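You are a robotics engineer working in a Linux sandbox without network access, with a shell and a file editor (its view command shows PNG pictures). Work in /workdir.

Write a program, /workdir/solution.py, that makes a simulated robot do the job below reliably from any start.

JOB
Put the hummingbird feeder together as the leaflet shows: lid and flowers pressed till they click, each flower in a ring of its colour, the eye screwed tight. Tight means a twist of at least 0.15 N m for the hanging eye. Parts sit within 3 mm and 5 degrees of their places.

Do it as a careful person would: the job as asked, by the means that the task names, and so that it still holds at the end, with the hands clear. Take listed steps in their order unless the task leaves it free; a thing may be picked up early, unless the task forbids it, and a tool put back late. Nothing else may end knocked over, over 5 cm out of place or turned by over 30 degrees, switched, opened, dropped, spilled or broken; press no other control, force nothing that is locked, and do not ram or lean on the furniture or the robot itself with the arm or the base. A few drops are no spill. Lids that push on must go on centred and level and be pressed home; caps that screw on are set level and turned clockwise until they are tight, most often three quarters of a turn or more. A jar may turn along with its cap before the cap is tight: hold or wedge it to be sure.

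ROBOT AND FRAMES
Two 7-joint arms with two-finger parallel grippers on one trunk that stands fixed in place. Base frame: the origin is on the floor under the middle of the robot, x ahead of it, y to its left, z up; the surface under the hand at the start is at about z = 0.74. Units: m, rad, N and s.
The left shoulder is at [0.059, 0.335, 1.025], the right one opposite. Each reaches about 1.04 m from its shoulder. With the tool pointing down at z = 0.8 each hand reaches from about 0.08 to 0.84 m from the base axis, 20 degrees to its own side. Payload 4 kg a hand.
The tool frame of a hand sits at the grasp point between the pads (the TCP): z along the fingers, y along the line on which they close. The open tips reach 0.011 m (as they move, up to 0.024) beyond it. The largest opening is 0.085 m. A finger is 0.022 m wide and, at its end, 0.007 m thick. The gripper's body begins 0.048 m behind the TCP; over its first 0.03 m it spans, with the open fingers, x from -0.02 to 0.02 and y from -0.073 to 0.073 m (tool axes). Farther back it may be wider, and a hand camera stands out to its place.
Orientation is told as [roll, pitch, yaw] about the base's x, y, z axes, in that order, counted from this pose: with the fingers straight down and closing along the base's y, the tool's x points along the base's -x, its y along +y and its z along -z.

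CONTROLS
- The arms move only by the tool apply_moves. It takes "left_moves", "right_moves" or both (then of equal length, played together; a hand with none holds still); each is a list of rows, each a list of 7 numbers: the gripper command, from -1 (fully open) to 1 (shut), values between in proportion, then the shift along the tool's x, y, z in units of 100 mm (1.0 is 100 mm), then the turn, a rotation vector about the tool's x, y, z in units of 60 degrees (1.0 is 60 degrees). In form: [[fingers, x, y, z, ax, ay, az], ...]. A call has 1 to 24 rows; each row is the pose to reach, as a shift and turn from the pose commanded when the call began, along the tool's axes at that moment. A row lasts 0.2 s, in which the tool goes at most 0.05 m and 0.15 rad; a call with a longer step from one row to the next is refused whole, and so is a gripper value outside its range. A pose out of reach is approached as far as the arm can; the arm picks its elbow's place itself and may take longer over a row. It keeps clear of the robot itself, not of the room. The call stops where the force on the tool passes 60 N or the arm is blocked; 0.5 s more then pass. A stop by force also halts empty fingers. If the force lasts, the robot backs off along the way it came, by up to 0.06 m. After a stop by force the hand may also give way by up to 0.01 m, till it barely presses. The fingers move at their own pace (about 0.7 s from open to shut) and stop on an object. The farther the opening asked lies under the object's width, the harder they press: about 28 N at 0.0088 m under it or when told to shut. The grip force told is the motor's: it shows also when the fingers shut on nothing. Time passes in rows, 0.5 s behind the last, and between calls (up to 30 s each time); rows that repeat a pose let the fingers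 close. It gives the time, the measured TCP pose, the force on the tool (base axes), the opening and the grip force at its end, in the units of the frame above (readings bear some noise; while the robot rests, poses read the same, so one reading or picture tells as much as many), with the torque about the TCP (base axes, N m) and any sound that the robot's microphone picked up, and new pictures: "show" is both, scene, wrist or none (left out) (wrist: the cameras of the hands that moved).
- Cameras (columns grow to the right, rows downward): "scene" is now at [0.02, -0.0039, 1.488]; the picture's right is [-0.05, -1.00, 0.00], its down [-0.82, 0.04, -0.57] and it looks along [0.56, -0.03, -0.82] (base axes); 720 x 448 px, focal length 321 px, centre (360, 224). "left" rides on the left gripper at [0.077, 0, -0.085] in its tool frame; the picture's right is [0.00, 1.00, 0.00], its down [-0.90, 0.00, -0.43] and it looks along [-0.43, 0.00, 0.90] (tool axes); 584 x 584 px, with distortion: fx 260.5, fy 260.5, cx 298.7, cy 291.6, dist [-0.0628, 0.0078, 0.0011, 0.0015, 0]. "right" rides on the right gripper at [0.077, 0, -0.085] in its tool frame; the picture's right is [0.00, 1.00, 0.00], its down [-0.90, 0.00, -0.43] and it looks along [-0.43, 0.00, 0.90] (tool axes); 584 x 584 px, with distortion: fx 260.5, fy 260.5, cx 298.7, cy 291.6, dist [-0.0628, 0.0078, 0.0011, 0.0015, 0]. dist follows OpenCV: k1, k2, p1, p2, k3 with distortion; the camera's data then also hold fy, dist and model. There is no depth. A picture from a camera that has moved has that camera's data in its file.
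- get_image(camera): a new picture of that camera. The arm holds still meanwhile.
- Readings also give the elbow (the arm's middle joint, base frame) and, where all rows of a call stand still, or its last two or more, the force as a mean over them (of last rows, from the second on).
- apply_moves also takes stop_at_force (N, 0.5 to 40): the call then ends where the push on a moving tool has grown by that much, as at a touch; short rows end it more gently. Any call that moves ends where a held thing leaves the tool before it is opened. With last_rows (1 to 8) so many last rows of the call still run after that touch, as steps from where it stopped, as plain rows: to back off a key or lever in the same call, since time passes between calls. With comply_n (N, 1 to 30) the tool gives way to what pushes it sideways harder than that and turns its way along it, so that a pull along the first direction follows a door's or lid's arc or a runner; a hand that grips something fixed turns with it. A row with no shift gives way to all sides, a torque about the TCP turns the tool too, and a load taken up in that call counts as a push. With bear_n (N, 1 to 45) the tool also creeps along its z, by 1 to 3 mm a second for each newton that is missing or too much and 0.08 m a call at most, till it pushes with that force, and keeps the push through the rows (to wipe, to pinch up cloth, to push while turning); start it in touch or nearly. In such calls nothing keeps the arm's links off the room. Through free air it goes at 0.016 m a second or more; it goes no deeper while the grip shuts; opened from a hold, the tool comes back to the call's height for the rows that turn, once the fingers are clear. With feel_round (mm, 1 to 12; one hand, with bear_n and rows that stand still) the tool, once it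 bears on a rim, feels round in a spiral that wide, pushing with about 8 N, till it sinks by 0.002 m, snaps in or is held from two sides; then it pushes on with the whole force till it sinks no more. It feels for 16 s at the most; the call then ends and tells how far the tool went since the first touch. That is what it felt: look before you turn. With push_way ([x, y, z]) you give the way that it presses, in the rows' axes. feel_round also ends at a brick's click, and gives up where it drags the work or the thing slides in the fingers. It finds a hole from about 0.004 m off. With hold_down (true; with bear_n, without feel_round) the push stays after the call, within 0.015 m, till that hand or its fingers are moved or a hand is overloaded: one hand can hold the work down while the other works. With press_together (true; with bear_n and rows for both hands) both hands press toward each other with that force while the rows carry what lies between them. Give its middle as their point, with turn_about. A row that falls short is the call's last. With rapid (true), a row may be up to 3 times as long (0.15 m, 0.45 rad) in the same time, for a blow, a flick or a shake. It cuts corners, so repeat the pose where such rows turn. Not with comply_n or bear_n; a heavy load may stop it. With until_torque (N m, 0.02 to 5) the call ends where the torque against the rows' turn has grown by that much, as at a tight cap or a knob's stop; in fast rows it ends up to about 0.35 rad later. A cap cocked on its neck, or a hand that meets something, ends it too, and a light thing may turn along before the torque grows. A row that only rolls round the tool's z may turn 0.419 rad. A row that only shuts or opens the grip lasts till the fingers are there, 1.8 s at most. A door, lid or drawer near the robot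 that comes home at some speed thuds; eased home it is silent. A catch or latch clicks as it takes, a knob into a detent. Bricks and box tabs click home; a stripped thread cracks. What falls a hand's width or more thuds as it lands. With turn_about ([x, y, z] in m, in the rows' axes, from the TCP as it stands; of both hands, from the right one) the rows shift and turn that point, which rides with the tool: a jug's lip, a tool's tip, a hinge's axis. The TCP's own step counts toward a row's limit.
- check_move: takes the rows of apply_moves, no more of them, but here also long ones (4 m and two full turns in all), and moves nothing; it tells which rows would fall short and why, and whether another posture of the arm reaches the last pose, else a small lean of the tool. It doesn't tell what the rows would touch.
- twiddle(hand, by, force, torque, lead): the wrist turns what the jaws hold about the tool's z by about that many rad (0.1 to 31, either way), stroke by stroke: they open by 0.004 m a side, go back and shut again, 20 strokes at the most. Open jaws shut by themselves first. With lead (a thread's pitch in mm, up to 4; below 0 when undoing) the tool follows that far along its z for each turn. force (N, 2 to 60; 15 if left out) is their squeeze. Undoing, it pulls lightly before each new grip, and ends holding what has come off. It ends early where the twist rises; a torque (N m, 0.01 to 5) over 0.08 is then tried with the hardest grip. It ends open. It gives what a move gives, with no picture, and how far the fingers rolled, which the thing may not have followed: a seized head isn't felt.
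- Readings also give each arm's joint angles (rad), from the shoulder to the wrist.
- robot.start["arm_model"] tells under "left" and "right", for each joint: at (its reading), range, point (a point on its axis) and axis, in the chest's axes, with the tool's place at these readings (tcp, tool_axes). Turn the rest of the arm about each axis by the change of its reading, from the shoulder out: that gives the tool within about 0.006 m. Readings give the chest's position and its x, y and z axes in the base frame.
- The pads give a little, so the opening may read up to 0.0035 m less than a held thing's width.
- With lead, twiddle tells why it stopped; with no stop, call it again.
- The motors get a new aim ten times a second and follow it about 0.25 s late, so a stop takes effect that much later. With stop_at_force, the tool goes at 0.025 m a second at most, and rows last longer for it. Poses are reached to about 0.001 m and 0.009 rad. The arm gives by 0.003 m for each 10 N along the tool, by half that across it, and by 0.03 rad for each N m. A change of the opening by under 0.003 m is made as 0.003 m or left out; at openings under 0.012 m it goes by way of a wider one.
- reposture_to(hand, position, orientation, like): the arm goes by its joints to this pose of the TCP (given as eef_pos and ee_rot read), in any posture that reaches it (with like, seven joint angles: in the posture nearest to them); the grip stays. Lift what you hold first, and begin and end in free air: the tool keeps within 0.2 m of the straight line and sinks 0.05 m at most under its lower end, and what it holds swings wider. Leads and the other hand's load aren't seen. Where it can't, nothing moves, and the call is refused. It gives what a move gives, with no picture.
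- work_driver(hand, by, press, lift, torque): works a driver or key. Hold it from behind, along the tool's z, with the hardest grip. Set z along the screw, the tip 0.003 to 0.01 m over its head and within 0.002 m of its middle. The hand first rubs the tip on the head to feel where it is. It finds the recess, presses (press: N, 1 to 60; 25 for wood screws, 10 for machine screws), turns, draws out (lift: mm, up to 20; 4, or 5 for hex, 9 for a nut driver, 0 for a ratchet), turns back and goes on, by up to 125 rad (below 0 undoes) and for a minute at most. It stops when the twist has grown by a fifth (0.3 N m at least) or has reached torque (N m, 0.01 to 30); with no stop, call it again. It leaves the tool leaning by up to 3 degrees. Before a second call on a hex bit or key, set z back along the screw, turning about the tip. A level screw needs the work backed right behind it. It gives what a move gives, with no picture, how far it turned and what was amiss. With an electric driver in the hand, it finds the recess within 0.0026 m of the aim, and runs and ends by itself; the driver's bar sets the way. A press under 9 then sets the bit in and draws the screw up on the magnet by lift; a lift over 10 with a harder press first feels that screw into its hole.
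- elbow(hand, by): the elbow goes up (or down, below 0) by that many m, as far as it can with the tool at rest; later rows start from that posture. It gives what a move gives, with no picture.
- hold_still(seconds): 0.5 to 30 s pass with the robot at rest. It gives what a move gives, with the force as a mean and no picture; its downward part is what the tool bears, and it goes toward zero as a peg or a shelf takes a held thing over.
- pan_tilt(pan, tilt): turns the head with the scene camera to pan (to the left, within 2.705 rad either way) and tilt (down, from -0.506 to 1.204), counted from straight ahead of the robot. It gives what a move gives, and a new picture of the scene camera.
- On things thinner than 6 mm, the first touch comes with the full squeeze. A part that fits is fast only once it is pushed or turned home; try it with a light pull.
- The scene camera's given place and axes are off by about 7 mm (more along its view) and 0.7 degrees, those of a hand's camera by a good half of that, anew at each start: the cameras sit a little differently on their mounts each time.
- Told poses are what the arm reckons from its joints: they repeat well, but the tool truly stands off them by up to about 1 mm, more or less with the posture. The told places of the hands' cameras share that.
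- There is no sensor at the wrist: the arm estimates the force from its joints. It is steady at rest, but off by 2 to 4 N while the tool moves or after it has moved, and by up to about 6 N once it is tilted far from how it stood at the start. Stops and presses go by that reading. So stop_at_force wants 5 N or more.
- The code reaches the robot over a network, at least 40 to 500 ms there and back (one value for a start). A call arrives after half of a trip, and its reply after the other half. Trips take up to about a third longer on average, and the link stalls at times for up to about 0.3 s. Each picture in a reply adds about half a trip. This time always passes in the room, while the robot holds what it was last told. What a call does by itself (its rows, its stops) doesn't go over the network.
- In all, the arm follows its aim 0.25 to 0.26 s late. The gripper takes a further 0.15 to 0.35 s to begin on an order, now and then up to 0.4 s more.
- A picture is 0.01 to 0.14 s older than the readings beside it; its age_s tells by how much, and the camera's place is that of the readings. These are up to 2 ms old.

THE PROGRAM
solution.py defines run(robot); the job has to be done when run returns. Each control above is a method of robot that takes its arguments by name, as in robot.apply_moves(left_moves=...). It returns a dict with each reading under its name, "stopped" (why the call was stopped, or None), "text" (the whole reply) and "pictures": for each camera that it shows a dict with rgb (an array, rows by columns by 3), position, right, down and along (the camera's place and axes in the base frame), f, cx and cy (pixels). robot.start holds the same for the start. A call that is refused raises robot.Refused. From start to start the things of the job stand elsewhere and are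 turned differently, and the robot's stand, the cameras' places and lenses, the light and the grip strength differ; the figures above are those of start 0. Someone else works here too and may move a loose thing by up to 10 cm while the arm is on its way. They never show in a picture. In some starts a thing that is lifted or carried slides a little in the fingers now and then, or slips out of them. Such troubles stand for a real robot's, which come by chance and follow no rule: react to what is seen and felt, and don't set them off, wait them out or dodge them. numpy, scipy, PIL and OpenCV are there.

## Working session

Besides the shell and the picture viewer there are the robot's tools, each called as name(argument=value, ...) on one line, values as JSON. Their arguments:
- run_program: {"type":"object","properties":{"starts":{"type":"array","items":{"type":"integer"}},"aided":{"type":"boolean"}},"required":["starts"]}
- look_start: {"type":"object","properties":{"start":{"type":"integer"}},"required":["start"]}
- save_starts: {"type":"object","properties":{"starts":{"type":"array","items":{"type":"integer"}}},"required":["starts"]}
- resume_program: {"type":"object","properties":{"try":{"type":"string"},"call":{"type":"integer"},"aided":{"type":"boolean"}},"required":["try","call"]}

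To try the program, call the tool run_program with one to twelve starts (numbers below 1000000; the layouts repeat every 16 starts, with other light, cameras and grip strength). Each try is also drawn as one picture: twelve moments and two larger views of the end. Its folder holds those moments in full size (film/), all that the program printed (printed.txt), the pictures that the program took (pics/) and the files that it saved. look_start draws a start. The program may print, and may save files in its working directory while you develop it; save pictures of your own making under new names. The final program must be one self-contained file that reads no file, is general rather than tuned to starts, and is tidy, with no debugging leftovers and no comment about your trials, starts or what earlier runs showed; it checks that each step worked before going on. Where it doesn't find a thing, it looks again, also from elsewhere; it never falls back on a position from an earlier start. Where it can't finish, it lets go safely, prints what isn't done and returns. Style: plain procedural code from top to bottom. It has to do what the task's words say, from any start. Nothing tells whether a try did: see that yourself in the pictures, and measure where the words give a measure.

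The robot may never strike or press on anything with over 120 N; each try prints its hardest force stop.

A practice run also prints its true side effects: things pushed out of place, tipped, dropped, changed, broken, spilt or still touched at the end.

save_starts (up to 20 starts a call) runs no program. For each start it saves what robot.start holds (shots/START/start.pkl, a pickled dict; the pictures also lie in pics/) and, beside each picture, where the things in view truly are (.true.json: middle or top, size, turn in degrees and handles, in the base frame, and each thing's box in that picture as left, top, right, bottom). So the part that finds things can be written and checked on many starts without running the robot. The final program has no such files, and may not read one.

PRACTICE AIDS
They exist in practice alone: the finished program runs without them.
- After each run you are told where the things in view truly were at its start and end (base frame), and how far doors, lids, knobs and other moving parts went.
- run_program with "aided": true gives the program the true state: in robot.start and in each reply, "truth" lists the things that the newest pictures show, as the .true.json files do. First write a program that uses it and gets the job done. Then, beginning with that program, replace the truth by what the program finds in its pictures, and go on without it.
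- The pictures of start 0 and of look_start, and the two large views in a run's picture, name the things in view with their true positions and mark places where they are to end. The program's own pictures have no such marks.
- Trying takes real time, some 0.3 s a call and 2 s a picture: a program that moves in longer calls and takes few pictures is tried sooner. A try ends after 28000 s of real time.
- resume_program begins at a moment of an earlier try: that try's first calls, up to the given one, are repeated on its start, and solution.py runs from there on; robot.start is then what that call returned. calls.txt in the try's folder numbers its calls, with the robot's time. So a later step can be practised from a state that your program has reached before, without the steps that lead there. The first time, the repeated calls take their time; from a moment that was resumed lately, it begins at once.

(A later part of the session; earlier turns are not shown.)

View /workdir/pics/a.png

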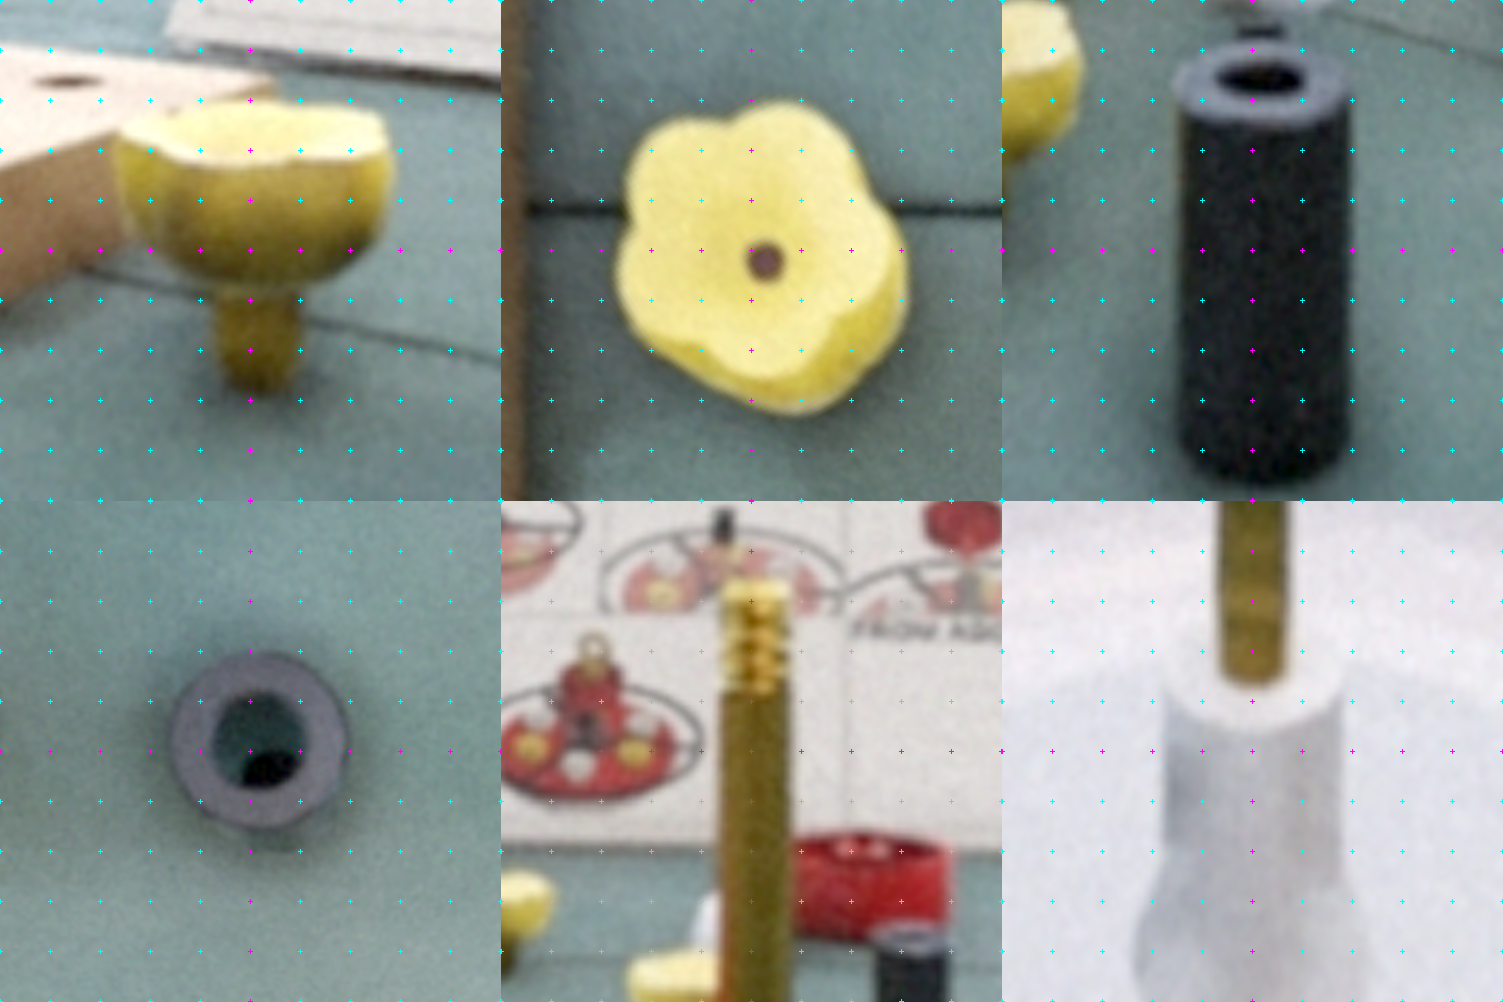

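View /workdir/pics/b.png

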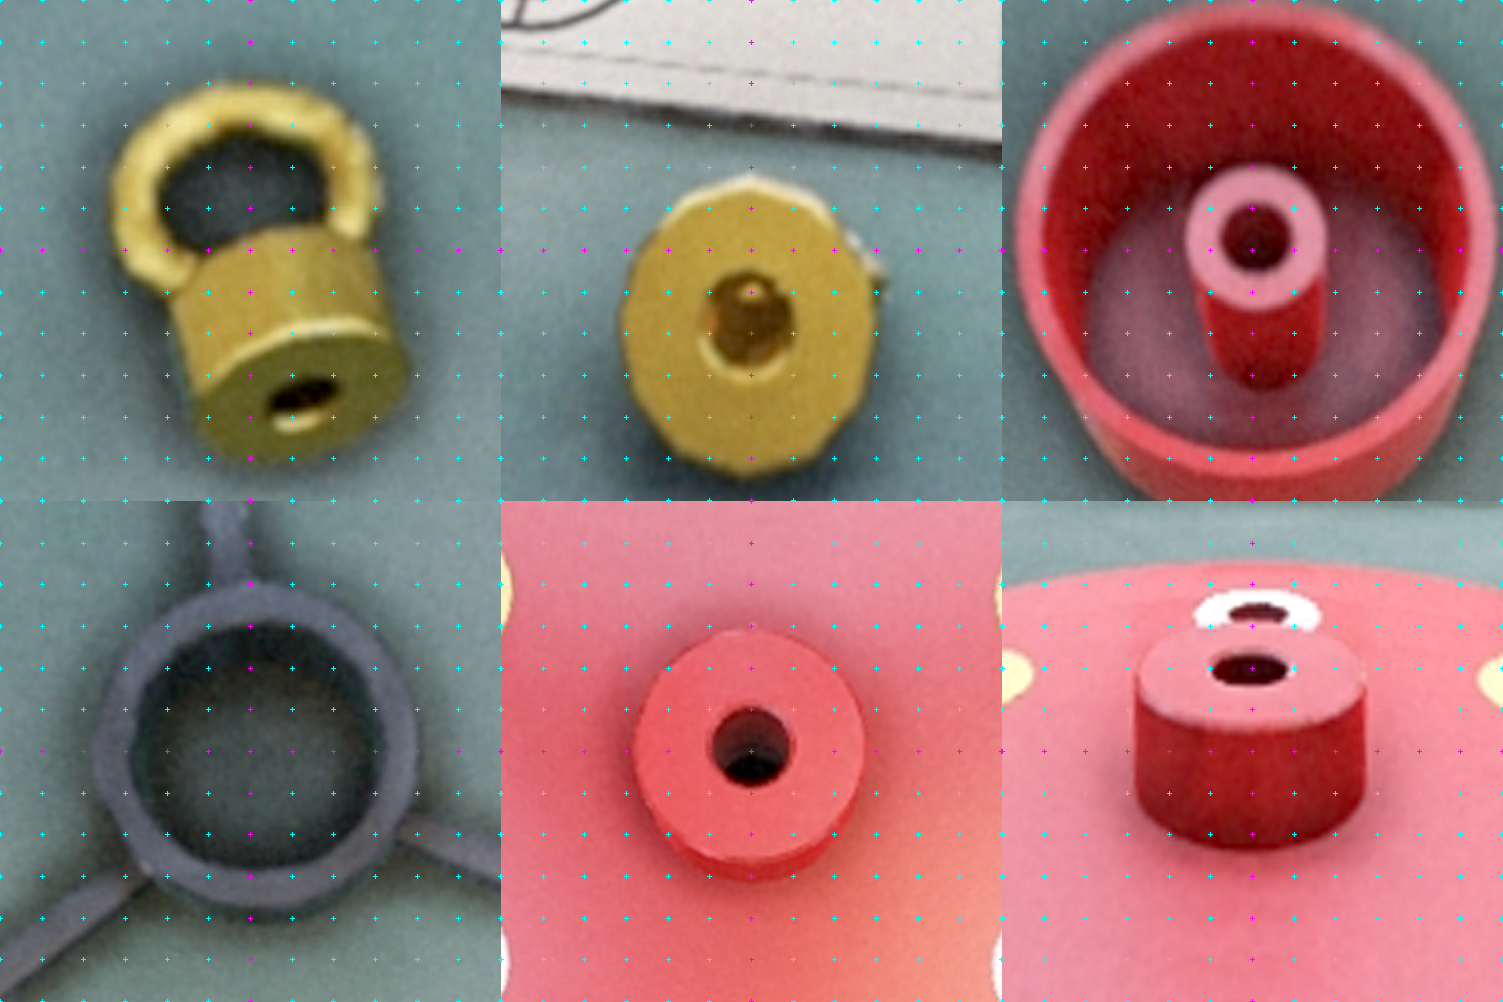

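```bash
cd /workdir; cat > lib.py <<'EOF'
import numpy as np, cv2, pickle
from scipy.spatial.transform import Rotation as Rot
np.set_printoptions(precision=4,suppress=True,linewidth=160)
DOWN = np.diag([-1.0, 1.0, -1.0])
Z=np.array([0,0,1.])
def rot_of(rpy):
    return Rot.from_euler('xyz', rpy).as_matrix() @ DOWN
class St: pass
S = St()
LOG=[]
def init(robot):
    S.robot = robot; S.r = robot.start
    S.grip = {h: (-1.0 if S.r[h+'_gripper_width']>0.08 else 1.0 if S.r[h+'_grasp_force']>5 else gcmd(S.r[h+'_gripper_width'])) for h in ['left','right']}
def gcmd(w): return float(np.clip(1-2*w/0.085,-1,1))
def pose(h):
    return np.array(S.r[h+'_eef_pos']), rot_of(S.r[h+'_ee_rot'])
def tip(w): return 0.011+np.sqrt(0.05715**2-(w/2-0.0049)**2)-0.0435
def brief(h,tag=''):
    r=S.r
    extra={k:v for k,v in r.items() if k not in S.robot.start and 'joints allow' not in k and 'mean force' not in k and k!='pictures'}
    print(f"{r['clock']:6.1f} {tag:10s} {h[0]} p",r[h+'_eef_pos'],'rot',r[h+'_ee_rot'],'F',r[h+'_ft_force'],'T',r[h+'_ft_torque'],'w',r[h+'_gripper_width'],r[h+'_grasp_force'],r['stopped'] or '',extra or '')
def goto(h, p, R=None, grip=None, step=0.045, rest=0, tag='', **kw):
    p0, R0 = pose(h)
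    if R is None: R = R0
    if grip is not None: S.grip[h] = grip
    d = R0.T @ (np.array(p) - p0); rv = Rot.from_matrix(R0.T @ R).as_rotvec()
    n = max(1, int(np.ceil(max(np.linalg.norm(d)/step, np.linalg.norm(rv)/0.14))))
    m = min(n+rest, 24)
    rows = [[S.grip[h], *(d*min(i+1,n)/n*10), *(rv*min(i+1,n)/n/np.radians(60))] for i in range(m)]
    S.r = S.robot.apply_moves(**{h+'_moves': [[float(x) for x in r] for r in rows]}, **kw)
    if tag or S.r['stopped']: brief(h,tag)
    if not S.r['stopped'] and n > 24: return goto(h, p, R, grip, step, rest, tag, **kw)
    return S.r
def fine(h,p,R,tag=''):
    goto(h,p,R,rest=1)
    for i in range(2):
        e=p-pose(h)[0]
        if np.linalg.norm(e)<0.0003: break
        goto(h,p,R,rest=1)
    if tag: brief(h,tag); print('     err',(p-pose(h)[0])*1000)
def grip(h,w,tag=''):
    S.grip[h]=gcmd(w)
    S.r=S.robot.apply_moves(**{h+'_moves':[[S.grip[h],0,0,0,0,0,0]]*2})
    if tag: brief(h,tag)
def still(h,n,tag='',**kw):
    S.r=S.robot.apply_moves(**{h+'_moves':[[S.grip[h],0,0,0,0,0,0]]*n},**kw)
    if tag: brief(h,tag)
    return S.r
def snap(h,tag):
    r=S.robot.get_image(camera=h)
    LOG.append(dict(tag=tag,h=h,pic=r['pictures'][h],pose=pose(h) if h!='scene' else None,w=S.r.get(h+'_gripper_width'),truth=r.get('truth')))
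    pickle.dump(LOG,open('log.pkl','wb'))
    return r
def truth(h='scene',tag='',show=()):
    r=snap(h,tag)
    for t in r['truth']:
        if any(s in t['name'] for s in show): print('      truth',t['name'],t['centre'],t['yaw'],t['tilt'],t['foot_top_z'],{k:v for k,v in t.items() if k not in('name','centre','yaw','tilt','foot_top_z','size')} or '')
    return r['truth']
def one(T,name): return [t for t in T if t['name']==name][0]
EOF
cat > solution.py <<'EOF'
exec(open('/workdir/lib.py').read())
def run(robot):
    init(robot)
    T=robot.start['truth']
    goto('right',[0.45,-0.45,1.05])
    h='left'
    # finger reach by touching the table
    for w in [0.028]:
        goto(h,[0.35,0.0,0.9],DOWN,grip=gcmd(w))
        goto(h,[0.33,0.0,0.78],DOWN)
        goto(h,[0.33,0.0,0.75],DOWN,step=0.002,stop_at_force=6,tag='touch')
        print(S.r['text'])
        goto(h,[0.33,0.0,0.9],DOWN)
    lid=np.array(one(T,'red feeder lid')['centre']); dish=np.array(one(T,'feeder dish')['centre'])
    a=np.radians(30)
    R=rot_of([0,a,0])
    off=np.array([0.006,0,0.018])
    g=np.array([lid[0],lid[1],0.7595])
    goto(h,g-R@off+0.12*Z,R,grip=gcmd(0.05))
    fine(h,g-R@off+0.03*Z,R,'above')
    snap(h,'above lid')
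    fine(h,g-R@off,R,'at')
    grip(h,0,'shut')
    snap(h,'grip lid')
    goto(h,g-R@off+0.135*Z,R,tag='lift')
    truth(h,'lifted',['lid'])
    g=np.array([dish[0],dish[1],0.885])
    fine(h,g-R@off,R,'over rod')
    truth(h,'over',['lid','dish'])
    truth('scene','over',['lid','dish'])
    goto(h,g-R@off-0.035*Z,R,step=0.002,stop_at_force=6,tag='thread')
    truth(h,'thread',['lid','dish'])
    if S.r['stopped']:
        still(h,3,'feel',bear_n=8,feel_round=4,push_way=[float(x) for x in R.T@-Z])
        print(S.r['text'])
    p=pose(h)[0]
    goto(h,[p[0],p[1],p[2]-0.1],R,step=0.005,stop_at_force=8,tag='down')
    truth(h,'down',['lid','dish'])
    for k in range(6):
        goto(h,pose(h)[0]-0.002*Z,R,rest=2,tag='press')
        truth('scene','press',['lid'])
        if 'click' in S.r['text'] or S.r[h+'_ft_force'][2]>35: break
    print(S.r['text'])
    grip(h,0.05,'open')
    goto(h,pose(h)[0]+0.13*Z,R)
    truth(h,'end',['lid','dish'])
EOF
```

```text
(no output)
```

run_program(starts=[11], aided=true)

```text
start 11: the program ran to its end; ended at 51 s after 41 calls; force stops 0; side effects: none; picture: runs/007_start11/film.png
truly, at the start (base frame, m): feeder dish middle [0.438, -0.022, 0.8], turned -72.0 degrees; perch ring middle [0.489, -0.25, 0.746], turned 99.0 degrees; spacer tube middle [0.613, -0.049, 0.757], turned 5.0 degrees; ant moat middle [0.747, -0.043, 0.752], turned 101.0 degrees; red feeder lid middle [0.506, 0.19, 0.752], turned 179.0 degrees; yellow feeder flower middle [0.678, 0.372, 0.752], turned 70.0 degrees; white feeder flower middle [0.575, 0.346, 0.752], turned -176.0 degrees; yellow feeder flower middle [0.617, 0.0, 0.752], turned -55.0 degrees; white feeder flower middle [0.802, 0.231, 0.752], turned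 -22.0 degrees; yellow feeder flower middle [0.688, 0.058, 0.752], turned 65.0 degrees; white feeder flower middle [0.677, -0.001, 0.752], turned 152.0 degrees; hanging eye middle [0.763, -0.218, 0.749], turned 105.0 degrees; flower rack middle [0.71, 0.17, 0.748], turned -90.0 degrees; thumb nut middle [0.6, -0.5, 0.747], turned -90.0 degrees; lamp crown middle [0.5, -0.525, 0.776], turned -90.0 degrees
truly, at the end (base frame, m): feeder dish middle [0.439, -0.022, 0.8], turned -72.0 degrees; perch ring middle [0.489, -0.25, 0.746], turned 99.0 degrees; spacer tube middle [0.613, -0.049, 0.757], turned 5.0 degrees; ant moat middle [0.747, -0.043, 0.752], turned 101.0 degrees; red feeder lid middle [0.439, -0.022, 0.778], turned 179.0 degrees; yellow feeder flower middle [0.678, 0.372, 0.752], turned 70.0 degrees; white feeder flower middle [0.575, 0.346, 0.752], turned -176.0 degrees; yellow feeder flower middle [0.617, 0.0, 0.752], turned -55.0 degrees; white feeder flower middle [0.802, 0.231, 0.752], turned -22.0 degrees; yellow feeder flower middle [0.688, 0.058, 0.752], turned 65.0 degrees; white feeder flower middle [0.677, -0.001, 0.752], turned 152.0 degrees; hanging eye middle [0.763, -0.218, 0.749], turned 105.0 degrees; lamp crown middle [0.5, -0.525, 0.776], turned -90.0 degrees; thumb nut middle [0.6, -0.5, 0.747], turned -90.0 degrees; thumb nut middle [0.6, -0.57, 0.747], turned -90.0 degrees; flower rack middle [0.71, 0.17, 0.748], turned -90.0 degrees
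39, -0.022, 0.8] -72.0 0 [0.74, 0.86] 
      truth red feeder lid [0.439, -0.022, 0.778] 179.0 0 [0.766, 0.79] 
  38.1 press      l p [0.4522, -0.0224, 0.8023] rot [-0.004, 0.522, 0.0] F [-0.1, -0.2, 0.5] T [-0.12, 0.19, 0.32] w 0.0281 41.8  
      truth red feeder lid [0.439, -0.022, 0.778] 179.0 0 [0.766, 0.79] 
  39.8 press      l p [0.4523, -0.0224, 0.8023] rot [-0.002, 0.524, 0.0] F [-1.0, 0.9, 5.1] T [-0.16, 0.21, 0.27] w 0.0281 41.8  
      truth red feeder lid [0.439, -0.022, 0.778] 179.0 0 [0.766, 0.79] 
  41.4 press      l p [0.4525, -0.0225, 0.8022] rot [0.0, 0.529, 0.0] F [-1.2, 1.4, 7.8] T [-0.33, 0.15, 0.24] w 0.0281 42.1  
      truth red feeder lid [0.439, -0.022, 0.778] 179.0 0 [0.766, 0.79] 
  43.0 press      l p [0.4524, -0.0226, 0.8022] rot [0.0, 0.524, 0.0] F [-1.4, 2.0, 10.1] T [-0.32, 0.38, 0.29] w 0.0281 41.8  
      truth red feeder lid [0.439, -0.022, 0.778] 179.0 0 [0.766, 0.79] 
  44.6 press      l p [0.4525, -0.0226, 0.8022] rot [0.0, 0.524, -0.002] F [-1.8, 1.1, 13.3] T [-0.25, 0.41, 0.31] w 0.0281 41.7  
      truth red feeder lid [0.439, -0.022, 0.778] 179.0 0 [0.766, 0.79] 
  46.2 press      l p [0.4526, -0.0227, 0.8022] rot [0.0, 0.524, -0.002] F [-2.3, 1.8, 16.8] T [-0.22, 0.42, 0.29] w 0.0281 41.6  
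      truth red feeder lid [0.439, -0.022, 0.778] 179.0 0 [0.766, 0.79] 
clock: 46.2
left_eef_pos: [0.4526, -0.0227, 0.8022]
left_ee_rot: [0.0, 0.524, -0.002]
left_ft_force: [-2.3, 1.8, 16.8]
left_mean force: [-2.4, 1.88, 16.81]
left_ft_torque: [-0.22, 0.42, 0.29]
left_gripper_width: 0.0281
left_grasp_force: 41.6
left_joint angles: [0.302, 1.218, -0.77, 0.944, 0.351, 1.548, 2.278]
left_elbow: [0.438, 0.2198, 1.1742]
right_eef_pos: [0.4497, -0.4496, 1.0506]
right_ee_rot: [0.0, 0.0, 0.0]
right_ft_force: [1.8, -0.9, -2.6]
right_mean force: [1.79, -0.9, -2.65]
right_ft_torque: [0.15, 0.46, -0.07]
right_gripper_width: 0.0853
right_grasp_force: 0.0
right_joint angles: [-1.026, 0.433, -1.082, 1.536, 0.384, 1.405, 3.06]
right_elbow: [0.141, -0.481, 1.4089]
left joints allow a turn about the tool's z of: [0.873, -5.934]
chest position: [-0.0003, -0.0001, 1.0248]
chest axes: [[1.0, 0.0, 0.0003], [0.0, 1.0, -0.0001], [-0.0003, 0.0001, 1.0]]
head pan, tilt: [-0.148, 0.958]
  49.1 open       l p [0.4527, -0.0224, 0.8022] rot [0.0, 0.524, -0.002] F [0.3, 0.3, -1.5] T [-0.21, 0.16, 0.26] w 0.0499 0.1  
      truth feeder dish [0.439, -0.022, 0.8] -72.0 0 [0.74, 0.86] 
      truth red feeder lid [0.439, -0.022, 0.778] 179.0 0 [0.766, 0.79]
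```

```bash
cd /workdir; grep -v -E "^(left|right|chest|head|clock)" runs/007_start11/printed.txt | head -30; cat > sheet.py <<'EOF'
import sys,pickle,cv2,numpy as np
L=pickle.load(open(sys.argv[1]+'/log.pkl','rb'))
idx=eval(sys.argv[2]) if len(sys.argv)>2 else range(len(L))
ims=[]
for i in idx:
    e=L[i]; im=e['pic']['rgb'][...,::-1]
    if e['h']=='scene': im=cv2.resize(im[40:332,214:506],(584,584),interpolation=cv2.INTER_CUBIC)
    else: im=im[::-1,::-1].copy()
    cv2.putText(im,f"{i} {e['tag']}",(5,575),0,0.7,(255,255,0),2); ims.append(im)
n=3 if len(ims)>4 else 2
while len(ims)%n: ims.append(ims[0]*0)
o=np.vstack([np.hstack(ims[i:i+n]) for i in range(0,len(ims),n)])
if n==3: o=cv2.resize(o,None,fx=0.8,fy=0.8,interpolation=cv2.INTER_AREA)
cv2.imwrite('pics/a.png',o)
EOF
python3 sheet.py runs/007_start11 "[0,1,3,4,5,6]"
```

```text
   8.6 touch      l p [0.33, -0.0008, 0.7638] rot [-0.005, 0.0, 0.002] F [-0.9, 0.2, -0.2] T [-0.03, -0.09, 0.11] w 0.0284 0.0 stopped in row 11 (left hand): the force on the tool changed by as much as was asked; the commanded pose now lies on the row's line, as far along as the tool got {'stopped in row 11 (left hand)': "the force on the tool changed by as much as was asked; the commanded pose now lies on the row's line, as far along as the tool got"}
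stopped in row 11 (left hand): the force on the tool changed by as much as was asked; the commanded pose now lies on the row's line, as far along as the tool got
  15.7 above      l p [0.5198, 0.1901, 0.8025] rot [-0.005, 0.52, -0.005] F [0.4, 0.4, -1.1] T [-0.18, 0.25, 0.29] w 0.0505 0.1  
     err [ 0.3962 -0.1    -0.4115]
  19.3 at         l p [0.5208, 0.1894, 0.7735] rot [0.002, 0.525, 0.009] F [1.0, -0.9, 10.2] T [-0.13, 0.02, 0.19] w 0.0508 1.9  
     err [-0.6038  0.6    -1.4115]
  21.2 shut       l p [0.5209, 0.1898, 0.7759] rot [-0.002, 0.522, 0.004] F [0.6, -0.7, 14.5] T [0.11, 0.13, -0.11] w 0.0281 42.0  
  22.8 lift       l p [0.5189, 0.1901, 0.8999] rot [0.012, 0.527, 0.004] F [-0.4, -0.1, -2.5] T [-0.01, 0.11, 0.09] w 0.0281 41.8  
      truth red feeder lid [0.505, 0.191, 0.876] 179.0 1 [0.863, 0.89] 
  27.6 over rod   l p [0.4522, -0.0217, 0.8978] rot [0.002, 0.522, 0.001] F [-1.1, 0.1, -2.1] T [-0.09, -0.13, 0.18] w 0.0281 41.9  
     err [-0.0038 -0.3    -0.2115]
      truth feeder dish [0.438, -0.022, 0.8] -72.0 0 [0.74, 0.86] 
      truth red feeder lid [0.439, -0.021, 0.873] 179.0 0 [0.861, 0.886] 
      truth feeder dish [0.438, -0.022, 0.8] -72.0 0 [0.74, 0.86] 
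      truth red feeder lid [0.439, -0.021, 0.873] 179.0 0 [0.861, 0.886] 
  32.5 thread     l p [0.4519, -0.0224, 0.8619] rot [0.004, 0.53, 0.004] F [0.2, -0.4, -0.9] T [-0.14, 0.03, 0.16] w 0.0281 42.0  
      truth feeder dish [0.438, -0.022, 0.8] -72.0 0 [0.74, 0.86] 
      truth red feeder lid [0.438, -0.022, 0.838] 179.0 1 [0.825, 0.851] 
  36.4 down       l p [0.4523, -0.0226, 0.8024] rot [-0.005, 0.522, -0.002] F [0.1, 0.2, -2.7] T [-0.13, 0.19, 0.31] w 0.0281 41.6 stopped in row 15 (left hand): the force on the tool changed by as much as was asked; the commanded pose now lies on the row's line, as far along as the tool got {'heard': 'snap', 'stopped in row 15 (left hand)': "the force on the tool changed by as much as was asked; the commanded pose now lies on the row's line, as far along as the tool got"}
      truth feeder dish [0.439, -0.022, 0.8] -72.0 0 [0.74, 0.86] 
      truth red feeder lid [0.439, -0.022, 0.778] 179.0 0 [0.766, 0.79] 
  38.1 press      l p [0.4522, -0.0224, 0.8023] rot [-0.004, 0.522, 0.0] F [-0.1, -0.2, 0.5] T [-0.12, 0.19, 0.32] w 0.0281 41.8  
      truth red feeder lid [0.439, -0.022, 0.778] 179.0 0 [0.766, 0.79] 
  39.8 press      l p [0.4523, -0.0224, 0.8023] rot [-0.002, 0.524, 0.0] F [-1.0, 0.9, 5.1] T [-0.16, 0.21, 0.27] w 0.0281 41.8  
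      truth red feeder lid [0.439, -0.022, 0.778] 179.0 0 [0.766, 0.79] 
  41.4 press      l p [0.4525, -0.0225, 0.8022] rot [0.0, 0.529, 0.0] F [-1.2, 1.4, 7.8] T [-0.33, 0.15, 0.24] w 0.0281 42.1  
      truth red feeder lid [0.439, -0.022, 0.778] 179.0 0 [0.766, 0.79] 
  43.0 press      l p [0.4524, -0.0226, 0.8022] rot [0.0, 0.524, 0.0] F [-1.4, 2.0, 10.1] T [-0.32, 0.38, 0.29] w 0.0281 41.8  
      truth red feeder lid [0.439, -0.022, 0.778] 179.0 0 [0.766, 0.79] 
  44.6 press      l p [0.4525, -0.0226, 0.8022] rot [0.0, 0.524, -0.002] F [-1.8, 1.1, 13.3] T [-0.25, 0.41, 0.31] w 0.0281 41.7  
```

View /workdir/pics/a.png

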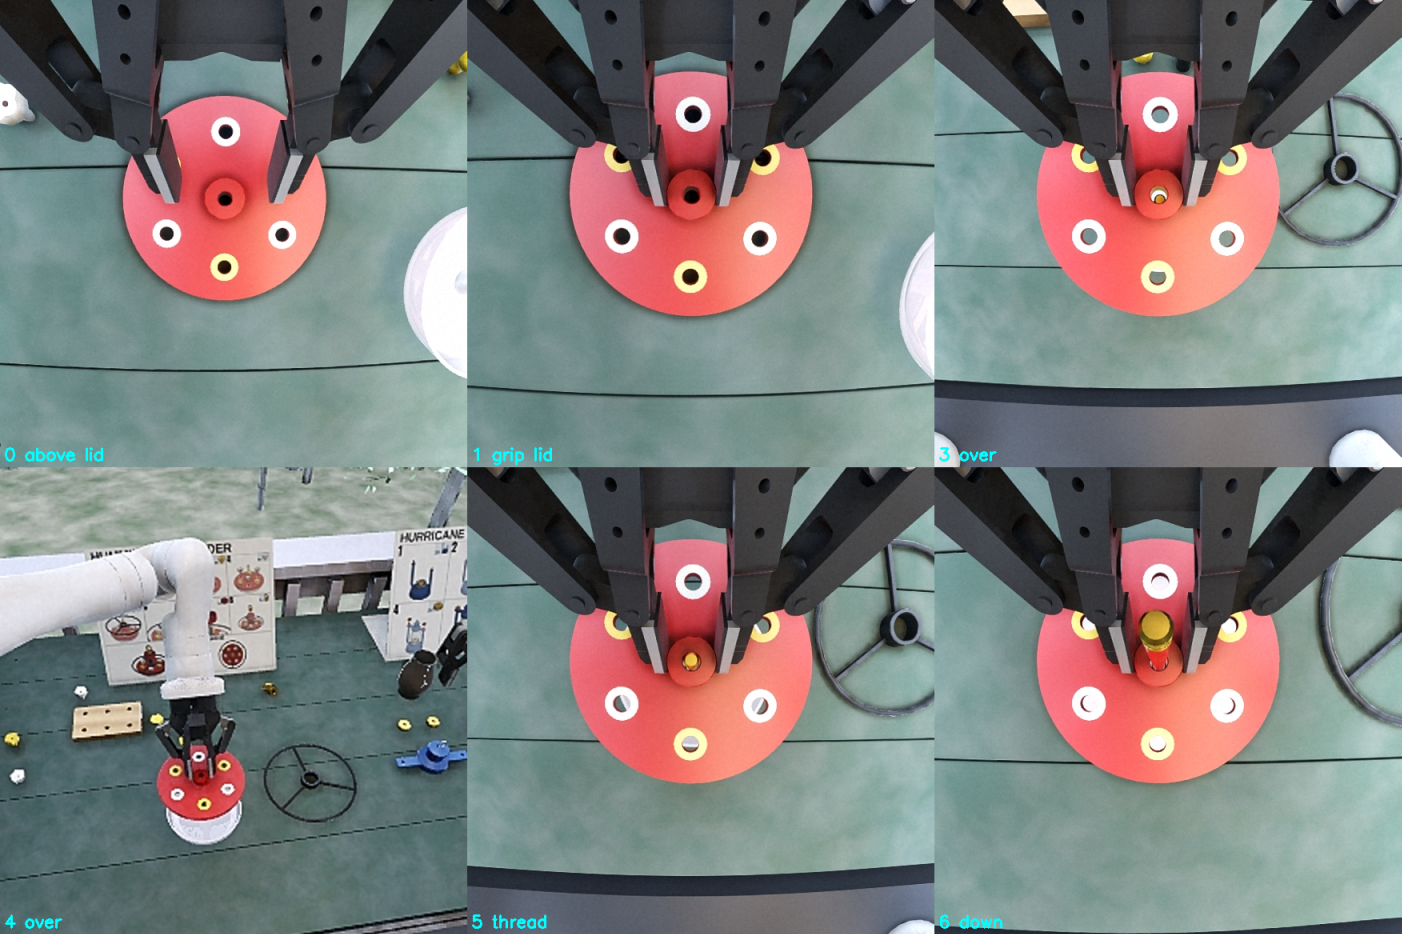

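```bash
cd /workdir; sed -i "s/and k!='pictures'}/and k!='pictures' and not k.startswith('stopped')}/; s/r\['stopped'\] or ''/(r['stopped'] or '')[:60]/" lib.py; cat > solution.py <<'EOF'
exec(open('/workdir/lib.py').read())
def flower(h,src,ang,yaw,pitch,err):
    dish=np.array([0.4388,-0.022,0.7765])
    R=rot_of([0,pitch,yaw])
    g=np.array([src[0],src[1],0.7525+0.011*abs(np.sin(pitch))]); off=np.array([0,0,0.0238])
    p=pose(h)[0]
    goto(h,[p[0],p[1],0.92],grip=gcmd(0.045))
    goto(h,g-R@off+0.14*Z,R)
    fine(h,g-R@off+0.03*Z,R)
    snap(h,'above')
    fine(h,g-R@off,R)
    grip(h,0,'shut')
    goto(h,g-R@off+0.14*Z,R,tag='lift')
    a=np.radians(ang)
    t=dish+0.05*np.array([np.cos(a),np.sin(a),0])+np.array(err)
    t[2]=dish[2]+g[2]-0.74
    goto(h,t-R@off+0.1*Z,R)
    fine(h,t-R@off+0.004*Z,R,'over')
    print('    port',t)
    T=truth(h,'over port')
    print('    ',[(x['centre'],x['tilt']) for x in T if 'feeder flower' in x['name'] and np.linalg.norm(np.array(x['centre'][:2])-t[:2])<0.02])
    goto(h,t-R@off-0.016*Z,R,step=0.002,stop_at_force=6,tag='down')
    T=truth(h,'in port')
    print('    ',[(x['centre'],x['tilt']) for x in T if 'feeder flower' in x['name'] and np.linalg.norm(np.array(x['centre'][:2])-t[:2])<0.02])
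    if 'heard' not in S.r:
        for k in range(3):
            goto(h,pose(h)[0]-0.002*Z,R,rest=2,tag='press')
            if 'heard' in S.r: break
    grip(h,0.04,'open')
    goto(h,pose(h)[0]+0.04*Z,R)
    T=truth(h,'after',['dish'])
    print('    ',[(x['centre'],x['tilt']) for x in T if 'feeder flower' in x['name'] and np.linalg.norm(np.array(x['centre'][:2])-t[:2])<0.02])
def run(robot):
    init(robot)
    flower('left',[0.678,0.372],179-120,0.5,0,[0,0,0])
    flower('left',[0.617,0.0],179,0.0,0,[0,0.001,0])
    flower('left',[0.688,0.058],179+120,0.0,-0.3,[0.002,0,0])
    flower('left',[0.575,0.346],179-60,0.0,0,[0,-0.002,0])
    flower('left',[0.802,0.231],179+60,0.0,-0.3,[0,0,0])
    flower('left',[0.677,-0.001],179+180,0.0,-0.2,[-0.0015,0,0])
EOF
```

```text
(no output)
```

resume_program(try="runs/007_start11", call=40, aided=true)

```text
start 11: the program ran to its end; ended at 238 s after 141 calls; force stops 0; side effects: none; picture: runs/008_start11/film.png
truly, at the start (base frame, m): feeder dish middle [0.438, -0.022, 0.8], turned -72.0 degrees; perch ring middle [0.489, -0.25, 0.746], turned 99.0 degrees; spacer tube middle [0.613, -0.049, 0.757], turned 5.0 degrees; ant moat middle [0.747, -0.043, 0.752], turned 101.0 degrees; red feeder lid middle [0.506, 0.19, 0.752], turned 179.0 degrees; yellow feeder flower middle [0.678, 0.372, 0.752], turned 70.0 degrees; white feeder flower middle [0.575, 0.346, 0.752], turned -176.0 degrees; yellow feeder flower middle [0.617, 0.0, 0.752], turned -55.0 degrees; white feeder flower middle [0.802, 0.231, 0.752], turned -22.0 degrees; yellow feeder flower middle [0.688, 0.058, 0.752], turned 65.0 degrees; white feeder flower middle [0.677, -0.001, 0.752], turned 152.0 degrees; hanging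 eye middle [0.763, -0.218, 0.749], turned 105.0 degrees; flower rack middle [0.71, 0.17, 0.748], turned -90.0 degrees; thumb nut middle [0.6, -0.5, 0.747], turned -90.0 degrees; lamp crown middle [0.5, -0.525, 0.776], turned -90.0 degrees
truly, at the end (base frame, m): feeder dish middle [0.435, -0.009, 0.8], turned -71.0 degrees; perch ring middle [0.489, -0.25, 0.746], turned 99.0 degrees; spacer tube middle [0.613, -0.049, 0.757], turned 5.0 degrees; ant moat middle [0.747, -0.043, 0.752], turned 101.0 degrees; red feeder lid middle [0.435, -0.009, 0.778], turned 179.0 degrees; yellow feeder flower middle [0.46, 0.034, 0.778], turned 70.0 degrees; white feeder flower middle [0.415, 0.018, 0.789], turned -175.0 degrees; yellow feeder flower middle [0.385, -0.009, 0.778], turned -54.0 degrees; white feeder flower middle [0.415, -0.066, 0.789], turned -22.0 degrees; yellow feeder flower middle [0.47, -0.067, 0.789], turned 66.0 degrees; white feeder flower middle [0.488, -0.023, 0.789], turned 152.0 degrees; hanging eye middle [0.763, -0.218, 0.749], turned 105.0 degrees; lamp crown middle [0.5, -0.525, 0.776], turned -90.0 degrees; flower rack middle [0.71, 0.17, 0.748], turned -90.0 degrees; thumb nut middle [0.6, -0.5, 0.747], turned -90.0 degrees; thumb nut middle [0.6, -0.57, 0.747], turned -90.0 degrees
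 [-0.3, 1.1, -1.4] T [-0.08, -0.14, 0.14] w 0.0261 41.9  
 196.8 over       l p [0.407, -0.0648, 0.8195] rot [0.001, -0.297, 0.0] F [-1.1, 0.0, -0.9] T [0.22, -0.2, 0.07] w 0.0261 41.4  
     err [-0.9853 -0.0584 -0.5123]
    port [ 0.413  -0.0649  0.7923]
     [([0.414, -0.065, 0.793], 1)]
 198.9 down       l p [0.4071, -0.0651, 0.815] rot [0.002, -0.304, 0.002] F [-0.5, 0.6, 1.2] T [0.05, 0.0, 0.34] w 0.0261 41.9 stopped in row 5 (left hand): the force on the tool changed  
     [([0.415, -0.065, 0.789], 2)]
 200.5 press      l p [0.4071, -0.0652, 0.815] rot [0.002, -0.3, -0.007] F [1.0, 1.1, 3.3] T [0.01, -0.12, 0.29] w 0.0261 41.3  
 201.8 press      l p [0.407, -0.065, 0.815] rot [-0.007, -0.304, 0.003] F [-1.6, 1.7, 7.4] T [0.07, -0.14, 0.23] w 0.0261 41.9  
 203.1 press      l p [0.4071, -0.0656, 0.8149] rot [0.003, -0.3, 0.002] F [-2.3, 2.7, 10.4] T [-0.06, -0.16, 0.2] w 0.0261 41.4  
 205.2 open       l p [0.4072, -0.0657, 0.8151] rot [0.003, -0.3, 0.002] F [0.2, -0.3, -0.2] T [0.01, -0.04, 0.04] w 0.0403 0.1  
      truth feeder dish [0.435, -0.009, 0.8] -71.0 0 [0.74, 0.86] 
     [([0.415, -0.066, 0.789], 0)]
 219.8 shut       l p [0.672, -0.0014, 0.7778] rot [-0.002, -0.204, 0.002] F [-0.5, 0.0, -0.6] T [0.03, -0.22, -0.11] w 0.0261 41.7  
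 222.1 lift       l p [0.6727, -0.0001, 0.9166] rot [-0.005, -0.201, 0.001] F [-0.3, -0.1, 1.1] T [0.11, -0.07, 0.14] w 0.0261 41.6  
 228.2 over       l p [0.4823, -0.0225, 0.8185] rot [0.005, -0.199, 0.002] F [-0.3, -0.3, -0.3] T [0.15, -0.09, 0.06] w 0.0261 41.8  
     err [ 0.2641 -0.3726  0.0109]
    port [ 0.4873 -0.0229  0.7912]
     [([0.487, -0.022, 0.793], 1)]
 230.3 down       l p [0.4824, -0.0224, 0.8141] rot [0.005, -0.199, 0.002] F [-1.0, -0.3, 1.5] T [0.19, -0.01, 0.17] w 0.0261 41.9 stopped in row 5 (left hand): the force on the tool changed  
     [([0.488, -0.022, 0.789], 1)]
 231.9 press      l p [0.4829, -0.0234, 0.8141] rot [-0.005, -0.208, -0.005] F [-1.3, 0.8, 4.2] T [0.11, 0.03, 0.15] w 0.0261 41.6  
 233.2 press      l p [0.4831, -0.0236, 0.8141] rot [0.0, -0.201, 0.002] F [-1.1, -0.1, 6.6] T [0.0, -0.14, 0.1] w 0.0261 41.7  
 234.5 press      l p [0.4832, -0.0237, 0.8141] rot [0.002, -0.203, 0.002] F [-2.2, 0.9, 10.1] T [0.03, -0.09, 0.1] w 0.0261 42.4  
 236.5 open       l p [0.483, -0.0235, 0.8141] rot [0.002, -0.201, 0.002] F [-1.5, 0.0, 0.6] T [-0.04, -0.18, 0.12] w 0.0403 0.0  
      truth feeder dish [0.435, -0.009, 0.8] -71.0 0 [0.74, 0.86] 
     [([0.488, -0.023, 0.789], 0)]
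```

```bash
cd /workdir; cut -c1-200 runs/008_start11/printed.txt | head -60; python3 sheet.py runs/008_start11 "[0,1,2,5,6,9,10,14,23]"
```

```text
  65.5 shut       l p [0.6781, 0.3724, 0.7762] rot [0.0, -0.002, 0.508] F [-1.4, -0.1, -1.0] T [-0.03, -0.22, 0.03] w 0.0261 41.7  
  67.7 lift       l p [0.6784, 0.3731, 0.9146] rot [-0.005, 0.005, 0.499] F [0.1, 1.3, -1.1] T [-0.18, -0.06, 0.18] w 0.0261 41.2  
  73.8 over       l p [0.4647, 0.021, 0.8167] rot [-0.002, 0.004, 0.499] F [-0.1, 0.0, 0.3] T [-0.02, 0.06, 0.12] w 0.0261 41.5  
     err [-0.1481 -0.1416  0.1   ]
    port [0.4646 0.0209 0.789 ]
     [([0.465, 0.021, 0.793], 1)]
  77.0 down       l p [0.4653, 0.0207, 0.8017] rot [0.005, -0.002, 0.499] F [-0.9, 0.4, 0.1] T [0.06, -0.08, 0.14] w 0.0261 41.5 stopped in row 10 (left hand): the force on the tool changed 
     [([0.466, 0.021, 0.778], 1)]
  78.7 press      l p [0.4652, 0.0204, 0.8016] rot [-0.004, -0.009, 0.501] F [-1.4, 0.7, 2.7] T [-0.02, -0.18, 0.24] w 0.0261 42.6  
  79.9 press      l p [0.4654, 0.0204, 0.8014] rot [-0.002, 0.0, 0.501] F [-1.4, 0.9, 5.9] T [0.06, -0.23, 0.21] w 0.0261 42.0  
  81.3 press      l p [0.4654, 0.0203, 0.8013] rot [-0.003, 0.0, 0.499] F [-2.1, 0.6, 9.2] T [0.08, -0.21, 0.2] w 0.0261 41.8  
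  83.2 open       l p [0.4654, 0.0204, 0.8016] rot [-0.003, 0.0, 0.499] F [-1.0, -0.3, -1.6] T [0.15, -0.28, 0.18] w 0.04 0.0  
      truth feeder dish [0.44, -0.022, 0.8] -72.0 0 [0.74, 0.86] 
     [([0.466, 0.021, 0.778], 0)]
  97.1 shut       l p [0.6172, 0.0006, 0.7769] rot [0.0, 0.0, -0.003] F [-0.2, -0.7, -0.7] T [0.12, -0.04, 0.18] w 0.0255 41.8  
  98.6 lift       l p [0.6164, -0.0003, 0.9169] rot [0.0, 0.0, -0.003] F [-0.8, -0.2, -0.2] T [0.1, 0.03, 0.07] w 0.0255 42.0  
 104.2 over       l p [0.388, -0.0208, 0.8164] rot [0.005, -0.004, 0.007] F [-1.6, -0.8, -0.3] T [0.2, -0.08, 0.23] w 0.0255 42.3  
     err [0.8076 0.6726 0.4   ]
    port [ 0.3888 -0.0201  0.789 ]
     [([0.388, -0.02, 0.792], 0)]
 107.4 down       l p [0.3891, -0.0205, 0.8022] rot [0.007, 0.003, -0.002] F [-0.9, 1.0, 0.3] T [-0.11, -0.11, 0.08] w 0.0255 42.0 stopped in row 10 (left hand): the force on the tool changed 
     [([0.389, -0.02, 0.778], 0)]
 109.0 press      l p [0.3893, -0.0205, 0.8021] rot [-0.003, 0.004, -0.002] F [-1.3, 0.9, 3.0] T [-0.16, -0.19, 0.07] w 0.0255 41.4  
 110.4 press      l p [0.3895, -0.0208, 0.802] rot [-0.003, 0.002, -0.002] F [-2.0, 1.8, 6.9] T [-0.12, -0.2, 0.06] w 0.0255 41.9  
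 111.7 press      l p [0.3896, -0.0209, 0.8019] rot [-0.005, 0.0, 0.005] F [-2.7, 2.3, 11.2] T [-0.09, -0.14, 0.06] w 0.0255 42.4  
 113.6 open       l p [0.3896, -0.0206, 0.8021] rot [-0.002, 0.002, 0.007] F [-0.2, 1.0, -0.7] T [-0.06, -0.11, 0.01] w 0.04 0.0  
      truth feeder dish [0.44, -0.021, 0.8] -72.0 0 [0.74, 0.86] 
     [([0.39, -0.02, 0.778], 0)]
 128.8 shut       l p [0.6811, 0.0576, 0.7785] rot [-0.006, -0.302, 0.003] F [-0.6, 0.5, -0.5] T [0.06, -0.27, 0.0] w 0.0261 41.2  
 130.3 lift       l p [0.6809, 0.0581, 0.9186] rot [0.001, -0.297, 0.0] F [-0.3, 0.4, -1.4] T [-0.08, -0.11, 0.0] w 0.0261 41.7  
 136.1 over       l p [0.4572, -0.0656, 0.8199] rot [0.0, -0.306, -0.007] F [-1.1, 1.8, -0.9] T [-0.15, -0.19, 0.05] w 0.0261 42.1  
     err [ 0.8071 -0.131  -0.9123]
    port [ 0.465  -0.0657  0.7923]
     [([0.464, -0.065, 0.794], 2)]
 138.2 down       l p [0.4576, -0.0667, 0.8145] rot [0.0, -0.302, 0.0] F [-1.2, 1.3, 0.1] T [0.03, -0.22, 0.26] w 0.0261 41.9 stopped in row 6 (left hand): the force on the tool changed  
     [([0.464, -0.066, 0.789], 1)]
 139.9 press      l p [0.4578, -0.0667, 0.8145] rot [0.0, -0.302, 0.0] F [-1.3, 0.0, 2.5] T [0.06, -0.19, 0.25] w 0.0261 42.0  
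 141.2 press      l p [0.458, -0.0666, 0.8145] rot [-0.002, -0.298, -0.002] F [-1.0, -0.5, 6.2] T [0.17, -0.08, 0.09] w 0.0261 42.5  
 142.6 press      l p [0.4581, -0.0666, 0.8144] rot [-0.002, -0.3, -0.002] F [-1.5, 0.1, 9.3] T [0.26, -0.06, 0.1] w 0.0261 42.1  
 144.5 open       l p [0.4581, -0.0663, 0.8146] rot [0.002, -0.299, -0.003] F [-0.1, -0.6, -0.2] T [0.16, -0.08, 0.1] w 0.0403 0.0  
      truth feeder dish [0.429, -0.004, 0.8] -72.0 0 [0.74, 0.86] 
     [([0.464, -0.063, 0.789], 0)]
 158.6 shut       l p [0.5755, 0.347, 0.7763] rot [0.007, 0.002, 0.003] F [-0.5, -0.3, -0.5] T [-0.01, -0.05, 0.05] w 0.0255 41.9  
 160.2 lift       l p [0.5748, 0.3468, 0.9167] rot [0.0, 0.005, 0.002] F [0.2, 1.3, -0.6] T [-0.04, -0.03, 0.09] w 0.0255 42.0  
 166.5 over       l p [0.4145, 0.0192, 0.8171] rot [0.004, -0.009, -0.006] F [-0.8, 0.3, -0.2] T [-0.06, 0.05, -0.01] w 0.0255 42.2  
     err [ 0.0595  0.531  -0.3   ]
    port [0.4146 0.0197 0.789 ]
     [([0.415, 0.02, 0.793], 1)]
 168.4 down       l p [0.4146, 0.0195, 0.8142] rot [0.003, 0.0, -0.005] F [-0.4, 1.2, 1.4] T [-0.11, -0.23, 0.11] w 0.0255 41.4 stopped in row 4 (left hand): the force on the tool changed  
     [([0.414, 0.02, 0.79], 0)]
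 170.1 press      l p [0.4145, 0.0194, 0.8141] rot [0.002, -0.002, 0.004] F [-1.2, 1.7, 5.0] T [-0.2, -0.12, 0.14] w 0.0255 42.1  
 171.4 press      l p [0.4146, 0.0196, 0.8139] rot [-0.009, -0.005, -0.005] F [-1.7, 3.5, 9.1] T [-0.19, -0.05, 0.16] w 0.0255 41.6  
 172.8 press      l p [0.4147, 0.0192, 0.814] rot [0.0, -0.002, 0.002] F [-2.9, 4.2, 13.0] T [-0.36, -0.19, 0.19] w 0.0255 41.7  
 174.7 open       l p [0.4142, 0.0194, 0.8139] rot [0.0, -0.002, 0.0] F [-0.6, 1.4, 0.6] T [-0.16, -0.04, 0.02] w 0.04 0.0  
      truth feeder dish [0.435, -0.009, 0.8] -71.0 0 [0.74, 0.86] 
     [([0.415, 0.018, 0.789], 0)]
 187.7 shut       l p [0.7952, 0.2304, 0.779] rot [-0.007, -0.295, 0.005] F [-0.4, 0.9, -0.4] T [0.0, -0.14, 0.03] w 0.0261 42.0  
 190.0 lift       l p [0.7945, 0.2315, 0.9182] rot [0.002, -0.297, 0.0] F [-0.3, 1.1, -1.4] T [-0.08, -0.14, 0.14] w 0.0261 41.9  
 196.8 over       l p [0.407, -0.0648, 0.8195] rot [0.001, -0.297, 0.0] F [-1.1, 0.0, -0.9] T [0.22, -0.2, 0.07] w 0.0261 41.4  
     err [-0.9853 -0.0584 -0.5123]
```

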